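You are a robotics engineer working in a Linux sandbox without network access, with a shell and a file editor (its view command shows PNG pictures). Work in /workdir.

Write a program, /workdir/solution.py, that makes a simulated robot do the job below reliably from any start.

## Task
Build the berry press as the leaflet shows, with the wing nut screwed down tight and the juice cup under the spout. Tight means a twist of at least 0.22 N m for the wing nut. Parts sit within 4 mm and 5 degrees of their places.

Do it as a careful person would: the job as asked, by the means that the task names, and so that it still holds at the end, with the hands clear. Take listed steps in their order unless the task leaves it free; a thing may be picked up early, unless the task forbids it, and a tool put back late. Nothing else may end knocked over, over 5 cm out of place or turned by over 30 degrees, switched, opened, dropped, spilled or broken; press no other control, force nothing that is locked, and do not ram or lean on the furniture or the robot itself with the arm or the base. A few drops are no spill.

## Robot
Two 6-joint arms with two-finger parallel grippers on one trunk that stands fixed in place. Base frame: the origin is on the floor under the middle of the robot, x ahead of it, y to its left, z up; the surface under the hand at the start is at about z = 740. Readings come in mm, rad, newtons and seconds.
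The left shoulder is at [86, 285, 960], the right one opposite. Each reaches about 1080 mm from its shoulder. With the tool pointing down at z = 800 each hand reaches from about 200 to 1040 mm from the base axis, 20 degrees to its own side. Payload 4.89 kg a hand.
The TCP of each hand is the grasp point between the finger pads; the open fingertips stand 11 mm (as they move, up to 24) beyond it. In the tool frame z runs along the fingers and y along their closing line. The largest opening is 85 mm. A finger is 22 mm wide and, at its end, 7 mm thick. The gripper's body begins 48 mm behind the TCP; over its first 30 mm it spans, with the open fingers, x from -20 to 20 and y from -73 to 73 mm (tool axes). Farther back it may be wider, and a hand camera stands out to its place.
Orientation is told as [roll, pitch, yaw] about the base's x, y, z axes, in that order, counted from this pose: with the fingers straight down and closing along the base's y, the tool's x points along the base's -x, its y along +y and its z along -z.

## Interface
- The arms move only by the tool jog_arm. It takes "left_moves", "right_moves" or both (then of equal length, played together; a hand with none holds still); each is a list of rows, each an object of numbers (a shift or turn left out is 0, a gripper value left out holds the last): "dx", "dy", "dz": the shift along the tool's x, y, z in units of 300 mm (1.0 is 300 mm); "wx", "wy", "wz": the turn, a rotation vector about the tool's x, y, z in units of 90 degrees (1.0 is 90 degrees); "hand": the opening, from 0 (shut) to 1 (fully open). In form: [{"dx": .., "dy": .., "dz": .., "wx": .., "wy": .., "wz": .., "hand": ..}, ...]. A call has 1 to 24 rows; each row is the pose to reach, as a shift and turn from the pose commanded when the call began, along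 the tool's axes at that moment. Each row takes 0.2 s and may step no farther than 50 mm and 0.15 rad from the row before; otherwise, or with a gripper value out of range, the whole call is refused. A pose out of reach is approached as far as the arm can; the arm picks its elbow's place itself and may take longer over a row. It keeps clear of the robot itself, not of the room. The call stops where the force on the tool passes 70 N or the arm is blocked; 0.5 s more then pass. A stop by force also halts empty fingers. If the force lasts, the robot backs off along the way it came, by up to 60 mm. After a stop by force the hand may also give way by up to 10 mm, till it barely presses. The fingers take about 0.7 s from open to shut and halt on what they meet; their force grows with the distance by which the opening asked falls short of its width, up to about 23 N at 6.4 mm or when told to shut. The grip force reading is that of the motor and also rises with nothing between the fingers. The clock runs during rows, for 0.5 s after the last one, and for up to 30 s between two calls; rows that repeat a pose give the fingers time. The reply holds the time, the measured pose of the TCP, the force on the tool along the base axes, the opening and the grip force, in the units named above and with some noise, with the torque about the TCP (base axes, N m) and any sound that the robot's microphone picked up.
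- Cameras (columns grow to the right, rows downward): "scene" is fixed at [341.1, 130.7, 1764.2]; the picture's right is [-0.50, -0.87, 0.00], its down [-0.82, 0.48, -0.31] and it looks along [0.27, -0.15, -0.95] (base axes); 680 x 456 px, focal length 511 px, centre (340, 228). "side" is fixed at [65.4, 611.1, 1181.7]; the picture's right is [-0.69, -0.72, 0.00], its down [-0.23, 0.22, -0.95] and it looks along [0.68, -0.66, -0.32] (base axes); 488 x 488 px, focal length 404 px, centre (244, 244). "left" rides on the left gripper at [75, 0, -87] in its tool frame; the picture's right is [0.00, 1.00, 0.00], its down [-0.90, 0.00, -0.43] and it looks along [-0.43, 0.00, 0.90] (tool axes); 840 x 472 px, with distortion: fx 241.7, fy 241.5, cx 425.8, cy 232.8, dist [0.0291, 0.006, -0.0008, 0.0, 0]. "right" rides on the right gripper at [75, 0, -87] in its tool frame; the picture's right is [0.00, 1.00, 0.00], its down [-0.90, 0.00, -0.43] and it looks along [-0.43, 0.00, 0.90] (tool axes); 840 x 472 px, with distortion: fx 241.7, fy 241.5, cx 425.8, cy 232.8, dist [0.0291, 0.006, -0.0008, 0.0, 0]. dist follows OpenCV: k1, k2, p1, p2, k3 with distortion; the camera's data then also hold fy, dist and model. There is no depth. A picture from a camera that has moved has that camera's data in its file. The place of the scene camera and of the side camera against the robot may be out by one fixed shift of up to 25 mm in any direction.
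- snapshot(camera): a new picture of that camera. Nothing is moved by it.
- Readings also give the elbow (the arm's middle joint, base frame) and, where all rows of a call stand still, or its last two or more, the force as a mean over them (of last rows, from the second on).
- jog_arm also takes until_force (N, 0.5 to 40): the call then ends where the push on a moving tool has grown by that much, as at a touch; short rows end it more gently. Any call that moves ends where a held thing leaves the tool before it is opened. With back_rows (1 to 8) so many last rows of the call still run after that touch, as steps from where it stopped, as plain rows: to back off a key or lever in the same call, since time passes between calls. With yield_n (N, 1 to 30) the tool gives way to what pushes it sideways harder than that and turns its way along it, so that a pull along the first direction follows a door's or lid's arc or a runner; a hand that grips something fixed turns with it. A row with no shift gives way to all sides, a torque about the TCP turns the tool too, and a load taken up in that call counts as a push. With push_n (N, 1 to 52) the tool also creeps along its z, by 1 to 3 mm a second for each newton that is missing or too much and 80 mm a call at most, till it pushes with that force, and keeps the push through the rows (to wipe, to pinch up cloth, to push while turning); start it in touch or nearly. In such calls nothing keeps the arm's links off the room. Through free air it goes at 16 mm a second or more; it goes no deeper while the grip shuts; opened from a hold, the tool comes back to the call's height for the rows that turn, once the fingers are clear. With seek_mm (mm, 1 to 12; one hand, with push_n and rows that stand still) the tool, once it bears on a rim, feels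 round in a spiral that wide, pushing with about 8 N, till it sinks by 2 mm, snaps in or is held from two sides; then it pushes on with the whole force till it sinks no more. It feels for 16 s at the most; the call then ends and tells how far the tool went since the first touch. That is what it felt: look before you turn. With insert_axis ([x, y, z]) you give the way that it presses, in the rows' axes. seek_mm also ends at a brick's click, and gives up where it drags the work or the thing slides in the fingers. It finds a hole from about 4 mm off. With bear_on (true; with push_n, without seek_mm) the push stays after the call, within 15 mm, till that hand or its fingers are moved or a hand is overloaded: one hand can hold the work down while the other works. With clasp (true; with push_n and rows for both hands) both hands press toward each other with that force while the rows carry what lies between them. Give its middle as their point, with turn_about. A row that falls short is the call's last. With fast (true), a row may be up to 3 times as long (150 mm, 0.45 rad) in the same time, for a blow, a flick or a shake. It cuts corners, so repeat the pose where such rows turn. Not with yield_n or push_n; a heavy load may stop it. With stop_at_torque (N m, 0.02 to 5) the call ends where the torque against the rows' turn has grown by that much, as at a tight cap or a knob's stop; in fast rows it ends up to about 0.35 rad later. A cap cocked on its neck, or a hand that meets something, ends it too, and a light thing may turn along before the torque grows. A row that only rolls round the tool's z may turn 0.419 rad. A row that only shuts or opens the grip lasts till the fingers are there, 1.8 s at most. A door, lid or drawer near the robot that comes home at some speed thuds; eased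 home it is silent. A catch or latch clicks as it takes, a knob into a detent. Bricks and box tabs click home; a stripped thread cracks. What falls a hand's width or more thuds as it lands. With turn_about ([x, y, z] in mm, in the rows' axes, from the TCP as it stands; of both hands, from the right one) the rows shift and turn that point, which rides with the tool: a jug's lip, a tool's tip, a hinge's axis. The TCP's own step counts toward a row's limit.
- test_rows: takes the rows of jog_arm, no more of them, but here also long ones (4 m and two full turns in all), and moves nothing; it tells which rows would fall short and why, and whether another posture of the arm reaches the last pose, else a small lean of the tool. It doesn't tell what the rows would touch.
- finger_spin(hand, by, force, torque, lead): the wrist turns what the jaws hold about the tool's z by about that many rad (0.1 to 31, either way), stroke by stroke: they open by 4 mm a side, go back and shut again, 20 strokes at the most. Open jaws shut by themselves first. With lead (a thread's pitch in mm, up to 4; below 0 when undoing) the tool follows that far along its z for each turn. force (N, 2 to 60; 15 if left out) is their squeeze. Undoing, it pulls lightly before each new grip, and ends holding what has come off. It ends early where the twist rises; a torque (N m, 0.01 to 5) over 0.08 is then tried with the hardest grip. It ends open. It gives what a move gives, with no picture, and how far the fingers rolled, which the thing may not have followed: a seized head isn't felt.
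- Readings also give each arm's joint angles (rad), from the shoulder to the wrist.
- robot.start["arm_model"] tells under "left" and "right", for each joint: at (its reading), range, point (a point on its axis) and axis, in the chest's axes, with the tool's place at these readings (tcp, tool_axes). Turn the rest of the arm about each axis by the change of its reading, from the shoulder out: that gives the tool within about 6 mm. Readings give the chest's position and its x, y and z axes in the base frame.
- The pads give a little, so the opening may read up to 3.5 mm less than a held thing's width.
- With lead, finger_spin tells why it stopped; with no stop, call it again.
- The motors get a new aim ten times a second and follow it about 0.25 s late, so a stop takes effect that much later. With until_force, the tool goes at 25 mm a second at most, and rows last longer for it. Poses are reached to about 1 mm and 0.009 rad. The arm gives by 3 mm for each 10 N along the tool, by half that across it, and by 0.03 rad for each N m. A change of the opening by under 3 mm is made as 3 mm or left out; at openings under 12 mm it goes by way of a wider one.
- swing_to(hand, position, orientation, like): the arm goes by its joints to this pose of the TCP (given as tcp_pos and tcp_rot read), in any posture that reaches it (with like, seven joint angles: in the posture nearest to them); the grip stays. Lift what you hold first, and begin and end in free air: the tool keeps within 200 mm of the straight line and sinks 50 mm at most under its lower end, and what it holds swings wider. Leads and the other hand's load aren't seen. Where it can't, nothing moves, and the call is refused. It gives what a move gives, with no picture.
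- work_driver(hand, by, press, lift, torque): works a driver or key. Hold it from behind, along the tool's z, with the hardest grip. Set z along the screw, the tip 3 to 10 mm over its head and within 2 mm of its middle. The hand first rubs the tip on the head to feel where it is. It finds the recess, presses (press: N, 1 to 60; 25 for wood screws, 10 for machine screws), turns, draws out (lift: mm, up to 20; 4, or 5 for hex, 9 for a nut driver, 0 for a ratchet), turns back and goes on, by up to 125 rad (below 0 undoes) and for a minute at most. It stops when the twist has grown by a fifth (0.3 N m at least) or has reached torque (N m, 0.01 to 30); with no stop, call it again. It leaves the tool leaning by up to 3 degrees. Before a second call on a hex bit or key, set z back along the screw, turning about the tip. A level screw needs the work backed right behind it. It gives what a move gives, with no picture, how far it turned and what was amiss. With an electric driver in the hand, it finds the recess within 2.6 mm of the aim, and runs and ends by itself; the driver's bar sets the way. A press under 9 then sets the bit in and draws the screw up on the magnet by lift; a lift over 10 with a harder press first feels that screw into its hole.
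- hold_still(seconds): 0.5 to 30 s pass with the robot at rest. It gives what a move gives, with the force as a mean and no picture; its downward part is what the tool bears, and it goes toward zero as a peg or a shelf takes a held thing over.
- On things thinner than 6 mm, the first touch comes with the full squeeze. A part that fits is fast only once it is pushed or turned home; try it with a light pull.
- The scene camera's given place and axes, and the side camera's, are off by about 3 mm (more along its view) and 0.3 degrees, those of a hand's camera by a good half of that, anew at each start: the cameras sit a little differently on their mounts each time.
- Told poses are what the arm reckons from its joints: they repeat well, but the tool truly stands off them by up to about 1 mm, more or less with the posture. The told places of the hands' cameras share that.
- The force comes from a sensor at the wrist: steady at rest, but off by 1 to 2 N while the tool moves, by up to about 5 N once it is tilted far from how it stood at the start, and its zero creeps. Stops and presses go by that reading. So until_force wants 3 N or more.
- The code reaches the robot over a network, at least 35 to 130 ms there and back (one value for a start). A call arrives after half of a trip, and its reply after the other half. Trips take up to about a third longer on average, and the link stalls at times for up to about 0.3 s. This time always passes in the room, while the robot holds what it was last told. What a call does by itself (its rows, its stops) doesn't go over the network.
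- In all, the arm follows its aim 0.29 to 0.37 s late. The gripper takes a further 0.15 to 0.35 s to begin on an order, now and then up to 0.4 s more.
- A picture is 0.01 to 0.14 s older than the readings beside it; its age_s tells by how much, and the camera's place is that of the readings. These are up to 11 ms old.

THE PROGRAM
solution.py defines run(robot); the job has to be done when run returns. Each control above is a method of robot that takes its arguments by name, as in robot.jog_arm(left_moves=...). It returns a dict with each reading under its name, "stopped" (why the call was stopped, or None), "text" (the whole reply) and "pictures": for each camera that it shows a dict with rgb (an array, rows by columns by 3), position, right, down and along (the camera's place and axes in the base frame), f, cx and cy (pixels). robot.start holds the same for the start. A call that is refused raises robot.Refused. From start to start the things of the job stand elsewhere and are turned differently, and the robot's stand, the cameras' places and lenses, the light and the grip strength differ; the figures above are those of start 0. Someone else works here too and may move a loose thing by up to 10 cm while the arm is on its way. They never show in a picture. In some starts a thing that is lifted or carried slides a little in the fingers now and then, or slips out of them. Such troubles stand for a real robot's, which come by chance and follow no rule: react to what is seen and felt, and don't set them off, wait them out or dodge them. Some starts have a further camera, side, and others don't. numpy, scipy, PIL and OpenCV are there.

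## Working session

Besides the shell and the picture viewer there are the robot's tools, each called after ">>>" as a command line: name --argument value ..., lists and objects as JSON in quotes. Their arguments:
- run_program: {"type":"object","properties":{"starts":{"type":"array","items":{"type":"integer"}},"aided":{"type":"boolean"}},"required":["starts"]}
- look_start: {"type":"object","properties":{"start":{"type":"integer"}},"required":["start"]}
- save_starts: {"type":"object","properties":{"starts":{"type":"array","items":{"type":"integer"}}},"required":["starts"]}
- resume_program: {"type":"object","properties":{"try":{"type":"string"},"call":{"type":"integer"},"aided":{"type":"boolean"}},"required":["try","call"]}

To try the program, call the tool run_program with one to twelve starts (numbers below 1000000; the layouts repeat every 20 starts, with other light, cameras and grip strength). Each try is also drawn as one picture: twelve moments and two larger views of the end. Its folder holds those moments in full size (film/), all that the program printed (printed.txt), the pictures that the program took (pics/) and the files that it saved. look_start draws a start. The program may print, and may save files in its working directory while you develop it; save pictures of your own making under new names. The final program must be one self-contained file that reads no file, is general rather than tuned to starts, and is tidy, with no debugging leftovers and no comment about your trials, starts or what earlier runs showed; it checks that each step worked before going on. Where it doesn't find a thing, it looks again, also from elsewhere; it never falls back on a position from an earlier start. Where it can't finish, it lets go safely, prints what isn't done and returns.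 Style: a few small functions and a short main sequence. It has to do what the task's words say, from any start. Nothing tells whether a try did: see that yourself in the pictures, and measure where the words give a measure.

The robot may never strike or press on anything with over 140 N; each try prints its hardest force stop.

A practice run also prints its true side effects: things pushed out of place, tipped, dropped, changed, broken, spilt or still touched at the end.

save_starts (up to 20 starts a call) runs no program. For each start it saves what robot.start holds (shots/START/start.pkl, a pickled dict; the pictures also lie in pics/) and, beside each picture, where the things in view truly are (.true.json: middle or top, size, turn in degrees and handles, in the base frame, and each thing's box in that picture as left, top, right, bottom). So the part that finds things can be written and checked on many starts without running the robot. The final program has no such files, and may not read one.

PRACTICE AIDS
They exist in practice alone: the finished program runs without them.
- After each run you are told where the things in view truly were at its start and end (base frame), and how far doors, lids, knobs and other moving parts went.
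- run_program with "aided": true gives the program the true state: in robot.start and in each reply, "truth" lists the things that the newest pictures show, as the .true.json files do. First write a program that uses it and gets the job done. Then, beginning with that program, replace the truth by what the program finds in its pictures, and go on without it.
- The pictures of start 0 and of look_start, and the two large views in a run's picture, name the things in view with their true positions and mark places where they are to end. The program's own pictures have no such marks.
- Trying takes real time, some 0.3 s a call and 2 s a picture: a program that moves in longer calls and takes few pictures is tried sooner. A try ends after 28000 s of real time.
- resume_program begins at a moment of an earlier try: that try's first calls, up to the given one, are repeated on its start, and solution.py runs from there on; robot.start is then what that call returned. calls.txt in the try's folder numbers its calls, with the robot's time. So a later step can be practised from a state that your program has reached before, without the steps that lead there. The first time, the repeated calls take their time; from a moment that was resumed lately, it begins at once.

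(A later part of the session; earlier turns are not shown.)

```bash
cd /workdir && wc -l src/* && cat build.sh && cat src/a_head.py
```

```text
  350 src/a_head.py
   82 src/b_find.py
  124 src/c_arm.py
  482 src/d_job.py
   68 src/z_dev.py
 1106 total
#!/bin/bash
# build.sh [final] : concatenates the sources into solution.py
cd /workdir; cat src/[a-f]_*.py > solution.py
[ "$1" = final ] || cat src/z_dev.py >> solution.py
[ -n "$2" ] && cat $2 >> solution.py
python3 -c "import solution" && wc -l solution.py
"""Builds the berry press: board, staves, hoop, spacers, washer, wing nut and cup.

Things are found by fitting their outlines to the edges in the hand cameras' pictures.
Lengths are in mm and angles in rad. A pose is a 4x4 matrix in the base frame; a thing's
origin is the middle of its underside, and the x axis of the press runs along its spout.
"""
from collections import namedtuple
from itertools import product

import cv2
import numpy as np
from numpy.linalg import inv, norm
from scipy.spatial.transform import Rotation

TABLE, TRAY = 740.0, 752.0
UP = np.array([0.0, 0.0, 1.0])

# rings: (radius, height) of the round edges seen from above; foot: radius of the underside;
# width: what the jaws close on; clear: how far above the underside the fingertips stay.
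Kind = namedtuple("Kind", "name radius height rings foot width clear")
BOARD = Kind("pressing board", 49, 34, ((21.2, 34), (6.7, 34), (48.5, 13.8)), 48.8, 44, 18)
HOOP = Kind("hoop", 68, 19, ((67.5, 18.7), (54.9, 18.7)), 67.6, 13, 7)
SPACER = Kind("spacer", 24, 28, ((23.6, 28), (8.9, 28), (6.9, 25.8)), 24.0, 47, 5)
WASHER = Kind("washer", 19, 10, ((18.5, 9.7), (8.1, 9.7)), 19.2, 37, 1.5)
NUT = Kind("wing nut", 36, 29, ((12.5, 20), (8.0, 20)), 13.0, 25, 3)
CUP = Kind("cup", 28, 42, ((27.1, 42.4), (24.4, 42.4)), 25.5, 53, 14)
KINDS = (BOARD, HOOP, SPACER, WASHER, NUT, CUP)

# The press, with heights above the table.
FLOOR, ROD_TOP, STAVE_TOP, TONGUE = 84, 236, 172, 5
POCKET_RADIUS, CUP_DISTANCE = 55.8, 136.3
STAVE = np.array([22.0, 10.0, 110.0])
SOCKETS = [(x, y) for y in (-67.5, -22.5, 22.5, 67.5) for x in (-75, 0, 75)]
SEAT_HOOP, SEAT_NUT = 156, 212

CLEAR = 1030  # height of the TCP at which the fingers pass over the finished press
LOWEST = 934  # height of the TCP at which the palm still clears the rod
PITCHES = (0, 0.14, 0.28, 0.42)  # leaning the hand back adds reach
TIGHT = 0.32  # N m
ATTEMPTS = 5


class Trouble(Exception):
    """A step went wrong in a way that another attempt may mend."""


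# ---------------------------------------------------------------- geometry

def frame(at=(0, 0, 0), turn=(0, 0, 0)):
    pose = np.eye(4)
    pose[:3, :3], pose[:3, 3] = Rotation.from_rotvec(turn).as_matrix(), at
    return pose


def upright(at, yaw=0.0):
    return frame(at, yaw * UP)


def apply(pose, points):
    return np.asarray(points, float) @ pose[:3, :3].T + pose[:3, 3]


def shifted(pose, by):
    return frame(by) @ pose


def nudged(pose, step):
    """The pose shifted by step[:3] and turned about its own origin by step[3:]."""
    return frame(pose[:3, 3] + step[:3], step[3:]) @ shifted(pose, -pose[:3, 3])


def yaw_of(pose):
    return np.arctan2(pose[1, 0], pose[0, 0])


def tilt_of(pose):
    """The level rotation vector that takes the vertical into the pose's z axis."""
    axis = np.cross(UP, pose[:3, 2])
    return axis * np.arctan2(norm(axis), pose[2, 2]) / max(norm(axis), 1e-9)


def angle_of(pose):
    return Rotation.from_matrix(pose[:3, :3]).magnitude()


def apart(a, b):
    return norm(a[:2, 3] - b[:2, 3])


def wrap(angle, period=2 * np.pi):
    return (angle + period / 2) % period - period / 2


# ---------------------------------------------------------------- outlines
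# An outline is an (n, 2, 3) array of short strokes along a thing's edges. A shape is a
# function that gives the outline seen from an eye, both in the thing's own frame.

def arc(radius, z, count, middle=0.0, half=np.pi):
    angle = middle + half * (2 * (np.arange(count) + 0.5) / count - 1)[:, None] + [0, 0.01]
    return np.stack([radius * np.cos(angle), radius * np.sin(angle), np.full_like(angle, z)], -1)


def line(a, b, count):
    along = ((np.arange(count) + 1) / (count + 1))[:, None] + [0, 0.01]
    return np.array(a) + along[..., None] * np.subtract(b, a)


def rectangle(x, y, z, x_count, y_count):
    return np.vstack([line((-x, s * y, z), (x, s * y, z), x_count) for s in (-1, 1)]
                     + [line((s * x, -y, z), (s * x, y, z), y_count) for s in (-1, 1)])


def cylinder(radius, low, high):
    return np.vstack([arc(radius, z, 20)[:, 0] for z in (low, high)])


def box(size):
    return np.array(list(product((-0.5, 0.5), (-0.5, 0.5), (0, 1)))) * size


def ring_outline(kind):
    return np.vstack([arc(radius, z, int(14 + radius / 2)) for radius, z in kind.rings])


def part_shape(kind):
    def shape(eye):
        parts = [ring_outline(kind)]
        spread = np.hypot(*eye[:2])
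        if spread > kind.foot + 0.2 * eye[2]:
            half = 0.75 * np.arccos(kind.foot / spread)
            parts.append(arc(kind.foot, 0.3, 10, np.arctan2(eye[1], eye[0]), half))
        if kind is NUT:
            parts += [line((13 * s, y, 18), (30 * s, y, 29), 4) for s in (-1, 1) for y in (-3, 3)]
        return np.vstack(parts)
    return shape


def press_shape(eye):
    sector = np.vstack([rectangle(5.1, 11.05, FLOOR, 2, 3) + [POCKET_RADIUS, 0, 0],
                        line((69.6, -18.6, FLOOR), (69.6, 18.6, FLOOR), 5)])
    parts = [apply(upright((0, 0, 0), k * np.pi / 6), sector) for k in range(12)]
    parts += [arc(radius, 75.4, 60, np.pi, np.pi - 0.3) for radius in (91.9, 94.8)]
    parts += [line((100, y, 4.6), (136, y, 4.6), 8) for y in (-34.2, 34.2)]
    return np.vstack(parts + [arc(34.2, 4.6, 24, 0, np.pi / 2) + [136, 0, 0]])


def stave_top():
    return rectangle(10.5, 4.6, STAVE[2] - 0.3, 4, 2)


def stave_shape(eye):
    corners = [(x, y) for x in (-11, 11) for y in (-5, 5) if eye[0] * x > x * x or eye[1] * y > y * y]
    return np.vstack([stave_top()] + [line((x, y, 80), (x, y, 108), 3) for x, y in corners])


def rack_shape(sockets):
    outline = np.vstack([rectangle(110, 92.4, 0, 30, 30)] + [stave_top() + [x, y, 0] for x, y in sockets])
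    return lambda eye: outline


# ---------------------------------------------------------------- pictures

def fingertip(width):
    """How far the fingertips stand beyond the TCP at this opening."""
    return np.sqrt(57.15 ** 2 - (width / 2 - 5.2) ** 2) - 32.4


def sample(image, pixels):
    flat = np.clip(pixels, -9, 2000).astype(np.float32).reshape(-1, pixels.shape[-2], 2)
    values = cv2.remap(image, flat, None, cv2.INTER_LINEAR, borderMode=cv2.BORDER_REPLICATE)
    return values.reshape(pixels.shape[:-1] + image.shape[2:])


def edge_field(image, grain):
    """Two channels: the cosine and sine of twice the edges' direction, faded where they are faint."""
    gx, gy = (cv2.Sobel(image, cv2.CV_32F, *order, scale=1 / 8) for order in ((1, 0), (0, 1)))
    xx, yy, xy = (gx * gx).sum(2), (gy * gy).sum(2), (gx * gy).sum(2)
    return np.dstack([yy - xx, -2 * xy]) / (xx + yy + np.float32(grain ** 2))[..., None]


def doubled(strokes):
    angle = 2 * np.arctan2(*np.moveaxis(strokes[..., 1, :2] - strokes[..., 0, :2], -1, 0)[::-1])
    return np.stack([np.cos(angle), np.sin(angle)], -1)


class View:
    """A hand camera's picture, with a map of what is hidden in it."""

    def __init__(self, picture, arm):
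        self.arm, self.lens, self.tool = arm, picture, arm.pose
        self.image = cv2.GaussianBlur(np.sqrt(picture["rgb"].astype(np.float32) / 255), (0, 0), 0.6)
        self.grain = max(0.015, 2.5 * np.median(norm(np.diff(self.image, axis=0), axis=2)))
        self.field = edge_field(self.image, self.grain)
        axes = np.array([picture["right"], picture["down"], picture["along"]]).T
        self.told = frame(picture["position"], Rotation.from_matrix(axes).as_rotvec())
        self.cover = np.zeros(self.image.shape[:2], np.float32)
        self.cover[:3] = self.cover[375:] = self.cover[:, :3] = self.cover[:, -3:] = 9999
        half, tip = arm.width / 2, fingertip(arm.width)
        finger = [(x, half + y, z - tip) for x in (-12, 12) for y, z in ((-0.5, -1), (8, -1), (15, 22), (15, 40), (-0.5, 40))]
        links = [(x, half + y, z - tip) for x, y, z in ((8, 3, 42), (8, 29, 49), (-11, 0, 38), (40, 75, 70), (40, 0, 70))]
        for corners, side in product((finger, links), (-1, 1)):
            self.hide(apply(arm.pose, np.multiply(corners, (1, side, 1))), 9999)

    @property
    def camera(self):
        return self.told @ self.arm.mount

    def project(self, points, camera=None):
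        local = apply(inv(self.camera if camera is None else camera), points)
        x, y = np.moveaxis(local[..., :2] / np.maximum(local[..., 2:], 1), -1, 0)
        k1, k2, p1, p2, k3 = self.lens["dist"]
        r = x * x + y * y
        gain = 1 + r * (k1 + r * (k2 + r * k3))
        u = x * gain + 2 * p1 * x * y + p2 * (r + 2 * x * x)
        v = y * gain + 2 * p2 * x * y + p1 * (r + 2 * y * y)
        return np.stack([self.lens["f"] * u + self.lens["cx"], self.lens["fy"] * v + self.lens["cy"]], -1)

    def hide(self, corners, below=None):
        """Marks a convex body as hiding what lies lower than it."""
        mask = np.zeros(self.cover.shape, np.uint8)
        hull = cv2.convexHull(np.clip(self.project(corners), -3000, 3000).round().astype(np.int32))
        cv2.fillConvexPoly(mask, hull, 1)
        below = corners[:, 2].min() + 1 if below is None else below
        self.cover = np.maximum(self.cover, cv2.dilate(mask, None) * np.float32(below))

    def sees(self, points):
        return sample(self.cover, self.project(points)) < points[..., 2]

    def outline(self, shape, pose):
        """The strokes of the shape that are in sight, in its own frame, and their share of all."""
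        strokes = shape(apply(inv(pose), self.camera[:3, 3]))
        seen = self.sees(apply(pose, strokes[:, 0]))
        return strokes[seen], seen.mean()

    def contrast(self, strokes):
        """From -1 to 1: how well the picture's edges run along each stroke."""
        pixels = self.project(strokes)
        return (sample(self.field, pixels[..., 0, :]) * doubled(pixels)).sum(-1)

    def colour(self, points):
        return np.median(sample(self.image, self.project(points)), 0) ** 2

    def edges(self, strokes, reach):
        """The strongest edge across each stroke: its pixel, its normal and whether there is one."""
        start, end = np.moveaxis(self.project(strokes), 1, 0)
        normal = (end - start)[:, ::-1] * [-1, 1] / norm(end - start, axis=1)[:, None]
        offsets = np.arange(-reach - 1, reach + 1.1, 0.25)
        profile = sample(self.image, start[:, None] + offsets[:, None] * normal[:, None])
        slope, offsets = norm(profile[:, 6:] - profile[:, :-6], axis=2) / 1.5, offsets[3:-3]
        peak = (slope[:, 1:-1] >= slope[:, :-2]) & (slope[:, 1:-1] > slope[:, 2:])
        rank = peak * slope[:, 1:-1] * np.exp(-(offsets[1:-1] / reach) ** 2)
        best, rows = rank.argmax(1) + 1, np.arange(len(strokes))
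        before, top, after = (slope[rows, best + k] for k in (-1, 0, 1))
        offset = offsets[best] + 0.25 * np.clip((before - after) / (2 * (before - 2 * top + after) - 1e-9), -1, 1)
        return start + offset[:, None] * normal, normal, (rank.max(1) > 0) & (top > 0.7 * self.grain)


class Plan:
    """A view redrawn as seen from straight above, for sliding outlines over an area."""
    STEP, BORDER = 1.4, 106

    def __init__(self, view, middle=None, span=(220, 260)):
        self.view, self.fields = view, {}
        middle = apply(view.tool, (-15, 0, 0)) if middle is None else middle
        self.x, self.y = (m + self.STEP * np.arange(-int(s / self.STEP) - self.BORDER, int(s / self.STEP) + self.BORDER)
                          for m, s in zip(middle, span))

    def field(self, z):
        if z not in self.fields:
            x, y = np.meshgrid(self.x[::4], self.y[::4])
            coarse = self.view.project(np.dstack([x, y, np.full_like(x, z)])).clip(-99, 2000).astype(np.float32)
            pixels = cv2.warpAffine(coarse, np.diag([4.0, 4, 1])[:2], (len(self.x), len(self.y)))
            field = edge_field(sample(self.view.image, pixels), 1.5 * self.view.grain)
            self.fields[z] = cv2.split(field * (sample(self.view.cover, pixels) < z)[..., None])
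        return self.fields[z]

    def search(self, outline, poses, count):
        """The poses, each slid level to where the outline matches best: so many places, best first."""
        b, scores = self.BORDER, []
        for pose in poses:
            strokes = apply(pose, outline)
            score = np.zeros((len(self.y) - 2 * b, len(self.x) - 2 * b), np.float32)
            for (x, y, z), weights in zip(strokes[:, 0], doubled(strokes)):
                column, row = b + round(x / self.STEP), b + round(y / self.STEP)
                for channel, weight in zip(self.field(2 * round(z / 2)), weights):
                    cv2.scaleAdd(channel[row:row + score.shape[0], column:column + score.shape[1]], weight, score, score)
            scores.append(score)
        best = np.max(scores, 0)
        rows, columns = np.nonzero((best == cv2.dilate(best, np.ones((15, 15)))) & (best > 0.15 * len(outline)))
        peaks = sorted(zip(rows, columns), key=lambda peak: -best[peak])[:count]
        return [shifted(poses[np.argmax([s[r, c] for s in scores])], (self.x[b + c], self.y[b + r], 0)) for r, c in peaks]


# ---------------------------------------------------------------- fitting
# How far a fit may be expected to move a pose: x, y, z and the turns about them.
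FLAT = (20, 20, 0, 0, 0, 0.3)
LOOSE = (20, 20, 6, 0.2, 0.2, 0.3)
MOUNT = (2, 2, 2, 0.004, 0.004, 0.004)


def fit(views, shape, pose, spread=FLAT, reaches=(3, 2, 1.5, 1.2), calibrate=False):
    """Draws the shape onto the views' edges; with calibrate, the camera's mount is fitted as well."""
    arm = views[0].arm
    mount, scale = arm.mount, np.r_[spread, np.multiply(MOUNT, calibrate)]
    free = np.flatnonzero(scale)
    state = np.zeros(12)
    for reach in reaches:
        found = []
        for view in views:
            strokes = view.outline(shape, nudged(pose, state[:6]))[0]
            if len(strokes):
                pixels, normals, real = view.edges(apply(nudged(pose, state[:6]), strokes), reach)
                found.append((view, strokes[real, 0], pixels[real], normals[real]))

        def misses(trial):
            now, sits = nudged(pose, trial[:6]), nudged(mount, trial[6:])
            return np.concatenate([[]] + [((view.project(apply(now, points), view.told @ sits) - pixels) * normals).sum(1)
                                          for view, points, pixels, normals in found])

        for _ in range(3):
            miss = misses(state)
            slopes = np.array([misses(state + 1e-4 * scale * np.eye(12)[k]) - miss for k in free]) / 1e-4
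            weighted = slopes / (1 + (miss / (0.3 * reach)) ** 2) / (0.5 * reach) ** 2
            pull = weighted @ miss + state[free] / scale[free]
            state[free] -= scale[free] * np.linalg.solve(weighted @ slopes.T + np.eye(len(free)), pull)
        arm.mount = nudged(mount, state[6:])
    return nudged(pose, state[:6])


def quality(view, shape, pose, least=0.35):
    """The mean contrast along the shape's outline; 0 if too little of it is in sight."""
    strokes, share = view.outline(shape, pose)
    return view.contrast(apply(pose, strokes)).mean() if share >= least else 0.0


def slide(view, shape, pose, span, axes=np.eye(3)[:2]):
    """The pose shifted along two axes, by up to span, to where the outline matches best."""
    strokes = view.outline(shape, pose)[0]
    if not len(strokes):
        return pose
    shifts = np.array(list(product(np.linspace(-span, span, 17), repeat=2))) @ axes
    scores = view.contrast(apply(pose, strokes) + shifts[:, None, None]).mean(1)
    return shifted(pose, shifts[scores.argmax()])


def spin(view, shape, pose, angles):
    """The pose turned about its z axis by that angle at which the outline matches best."""
    return max((pose @ upright((0, 0, 0), a) for a in angles), key=lambda p: quality(view, shape, p, 0.1))
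```

```bash
cd /workdir && cat src/b_find.py src/c_arm.py
```

```text
# ---------------------------------------------------------------- finding things

def best_fit(view, shape, poses, least):
    """The pose at which the shape matches best, or None if none matches well enough."""
    best = max(poses, key=lambda pose: quality(view, shape, pose, 0.15), default=None)
    return best if best is not None and quality(view, shape, best, 0.15) > least else None


def find_press(view):
    rim = np.vstack([arc(radius, z, 50) for radius, z in ((94.8, 75.4), (91.9, 75.4), (70.6, FLOOR))])
    poses = []
    for guess in Plan(view).search(rim, [frame((0, 0, TABLE))], 3):
        guess = spin(view, press_shape, fit([view], lambda eye: rim, guess), np.arange(0, 2 * np.pi, 0.03))
        poses.append(fit([view], press_shape, guess))
    return best_fit(view, press_shape, poses, 0.5)


def find_rack(view, sockets):
    shape = rack_shape(sockets)
    turns = [upright((0, 0, TRAY), yaw) for yaw in np.arange(-np.pi / 2, np.pi / 2, 0.035)]
    guesses = Plan(view, span=(150, 150)).search(shape(None), turns, 3)
    return best_fit(view, shape, [fit([view], shape, guess) for guess in guesses], 0.45)


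def resting_poses(kind):
    """The ways a part may stand: flat on the table or the tray, or tipped over the tray's edge."""
    poses = [frame((0, 0, TABLE)), frame((0, 0, TRAY))]
    for run, way in product((1.25, 1.9), np.arange(8) * np.pi / 4):
        tilt = np.arcsin((TRAY - TABLE) / (run * max(kind.foot, 18)))
        poses.append(frame((0, 0, TABLE + kind.foot * np.sin(tilt)), tilt * np.array([np.cos(way), np.sin(way), 0])))
    return poses


def settle(views, kind, pose):
    """Fits a loose part, as standing flat unless it is clearly tipped."""
    shape = part_shape(kind)
    if kind is NUT:
        pose = spin(views[-1], shape, pose, np.arange(0, np.pi, 0.08))
    spin_free = (1, 1, 1, 1, 1, kind is NUT)
    tipped = fit(views, shape, pose, np.multiply(LOOSE, spin_free))
    top = apply(tipped, (0, 0, kind.rings[0][1]))
    sight = top - views[-1].camera[:3, 3]
    options = [(tipped, -0.03 if norm(tilt_of(tipped)) > 4 / kind.radius else -0.15)]
    for z in (TABLE, TRAY):
        at = top + sight * (z + kind.rings[0][1] - top[2]) / sight[2]
        options.append((fit(views, shape, upright((*at[:2], z), yaw_of(tipped)), np.multiply(FLAT, spin_free)), 0))
    return max(options, key=lambda option: option[1] + np.mean([quality(v, shape, option[0]) for v in views]))[0]


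def likeness(view, kind, pose):
    """How much the picture at this pose looks like the part, by outline and colour; about 0.85 if it is there."""
    (outer, z), (inner, _) = kind.rings[:2]
    red, green, _ = view.colour(apply(pose, arc((outer + inner) / 2, z, 24)[:, 0]))
    score = quality(view, part_shape(kind), pose)
    if kind is NUT:
        return score + 0.2 * (green < 0.25) - 0.3 * (red > 1.3 * green + 0.02)
    return score - 0.3 * ((red > 1.22 * green) != (kind in (BOARD, SPACER)))


def find_parts(view):
    """The loose parts in a view, as (kind, pose); of overlapping finds the large or the better one counts."""
    plan, finds, parts = Plan(view), [], []
    for kind in KINDS:
        for guess in plan.search(ring_outline(kind), resting_poses(kind), 6 if kind is SPACER else 3):
            pose = settle([view], kind, guess)
            finds.append((likeness(view, kind, pose), kind, pose))
    for score, kind, pose in sorted(finds, key=lambda find: -find[0] - (find[1].radius > 40)):
        if score > 0.7 and all(apart(pose, at) > 0.8 * (kind.foot + other.foot) for other, at in parts):
            parts.append((kind, pose))
    return parts


def find_again(views, kind, pose):
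    """Fits a part anew where it was seen before; the last of the views is the new one."""
    guesses = Plan(views[-1], pose[:2, 3], (20, 20)).search(ring_outline(kind), resting_poses(kind), 1)
    poses = [settle(views, kind, guess) for guess in [pose] + guesses]
    pose = max(poses, key=lambda p: sum(likeness(view, kind, p) for view in views))
    if likeness(views[-1], kind, pose) < 0.55:
        raise Trouble(f"the {kind.name} is no longer where it was seen")
    return pose


# ---------------------------------------------------------------- the arms

class Arm:
    """One arm. Its pose is the TCP's, with z up the wrist and x away from the camera."""
    STRETCH = 811

    def __init__(self, robot, name):
        self.robot, self.name, self.side = robot, name, 1 if name == "left" else -1
        self.base = np.add(robot.start["chest position"], robot.start["arm_model"][name]["point"][0])
        self.mount = np.eye(4)  # the camera's true pose against its told one
        self.load = np.eye(4)  # the held thing's pose in the hand
        self.origin = None  # the hand's pose where it took that thing; None when it is empty
        self.read(robot.start)

    def read(self, reply):
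        turn = Rotation.from_euler("xyz", reply[f"{self.name}_tcp_rot"])
        self.pose = frame(reply[f"{self.name}_tcp_pos"], turn.as_rotvec())
        self.width, self.twist = reply[f"{self.name}_grip_width"], reply[f"{self.name}_ft_torque"][2]

    def look(self):
        return View(self.robot.snapshot(camera=self.name)["pictures"][self.name], self)

    def bearing(self, pose):
        return np.arctan2(pose[1, 3] - self.base[1], pose[0, 3] - self.base[0])

    def stretch(self, pose):
        """The distance from shoulder to wrist at this pose."""
        wrist = apply(pose, (0, 0, 242)) - self.base
        swing = np.arctan2(wrist[1], wrist[0]) + self.side * np.arcsin(134 / norm(wrist[:2]))
        out = np.array([np.cos(swing), np.sin(swing), 0])
        link = np.cross(np.cross(UP, out), pose[:3, 2])
        wrist -= 100 * link / norm(link)
        return np.hypot(wrist @ out, wrist[2])

    def reaches(self, pose):
        return self.stretch(pose) < self.STRETCH - 5 and abs(yaw_of(pose) - self.bearing(pose)) < 2.1

    def leaned(self, pose):
        """The pose, leaned toward the shoulder about the load's origin as far as the reach asks."""
        axis = np.cross(pose[:3, 3] - self.base, UP)
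        for angle in np.arange(0, 0.9, 0.01):
            lean = nudged(pose @ self.load, np.r_[0, 0, 0, angle * axis / norm(axis)]) @ inv(self.load)
            if self.stretch(lean) < self.STRETCH:
                break
        return lean

    def jog(self, steps, opening=None, **options):
        """Plays shifts and turns in the hand's frame as rows; tells why it was stopped, if it was."""
        scale = np.array([-300, 300, -300, -np.pi / 2, np.pi / 2, -np.pi / 2])
        grip = {} if opening is None else {"hand": opening / 85}
        rows = [dict(zip(("dx", "dy", "dz", "wx", "wy", "wz"), (step / scale).tolist()), **grip) for step in steps]
        reply = self.robot.jog_arm(**{f"{self.name}_moves": rows}, **options)
        self.read(reply)
        if self.origin is not None and opening is None and self.width < 5:
            self.load, self.origin = np.eye(4), None
            raise Trouble("the part slipped out of the fingers")
        return reply["stopped"]

    def follow(self, poses, opening=None, **options):
        for first in range(0, len(poses), 20):
            steps = [inv(self.pose) @ pose for pose in poses[first:first + 20]]
            steps = [np.r_[step[:3, 3], Rotation.from_matrix(step[:3, :3]).as_rotvec()] for step in steps]
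            stopped = self.jog(steps + steps[-1:], opening, **options)
            if stopped:
                return stopped
        return None

    def path(self, goal, pace, ease=0):
        """Poses on the straight way to the goal, at most pace apart, and closer for the first and last rows."""
        start, end = (np.r_[p[:3, 3], tilt_of(p), yaw_of(frame(turn=-tilt_of(p)) @ p)] for p in (self.pose, goal))

        def along(share):
            point = start + share * (end - start)
            return self.leaned(frame(point[:3], point[3:6]) @ upright((0, 0, 0), point[6]))

        shares = np.linspace(0, 1, 13)
        poses = [self.pose] + [along(share) for share in shares[1:]]
        hops = [inv(a) @ b for a, b in zip(poses, poses[1:])]
        rows = np.cumsum([0] + [max(norm(hop[:3, 3]) / pace, angle_of(hop) / 0.125, 1e-6) for hop in hops])
        count = int(np.ceil(rows[-1])) + (ease if rows[-1] > 0.3 else 0)
        speed = np.minimum(np.minimum(np.arange(count), np.arange(count)[::-1]) + 0.5, max(ease, 0.5))
        return [along(share) for share in np.interp(np.cumsum(speed) / speed.sum() * rows[-1], rows, shares)]

    def move(self, goal, opening=None, within=3.0):
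        """Moves through free air, and corrects what the load's origin is then off by."""
        poses = self.path(goal, 45, 2)
        stopped = self.follow(poses, opening)
        for _ in range(3):
            miss = (poses[-1] @ self.load - self.pose @ self.load)[:3, 3]
            if stopped or norm(miss) > 25:
                raise Trouble(f"the {self.name} arm did not get where it was sent: {stopped}")
            if norm(miss) < within:
                return
            stopped = self.follow([shifted(self.pose, miss)])

    def feel(self, goal, force, pace=5):
        """Moves slowly, and stops at a touch of this force; tells whether it touched."""
        return bool(self.follow(self.path(goal, pace), until_force=force))

    def rise(self, z):
        if z > self.pose[2, 3] + 3:
            self.move(shifted(self.pose, (z - self.pose[2, 3]) * UP))

    def grip(self, opening):
        self.jog([np.zeros(6)], opening)

    def take(self, pose, width):
        """Shuts the jaws on the thing at this pose."""
        self.grip(0)
        if abs(self.width - width) > 4:
            self.grip(min(width + 16, 85))
            raise Trouble(f"the jaws closed to {self.width} mm instead of {width} mm")
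        self.load, self.origin = inv(self.pose) @ pose, self.pose

    def release(self, opening):
        self.load, self.origin = np.eye(4), None
        self.grip(opening)

    def holding(self, at, yaw, load=None):
        """The hand's pose, headed along yaw, that has the load stand upright at this place."""
        hand = inv(self.load if load is None else load)
        return upright(at, yaw - yaw_of(hand)) @ hand
```

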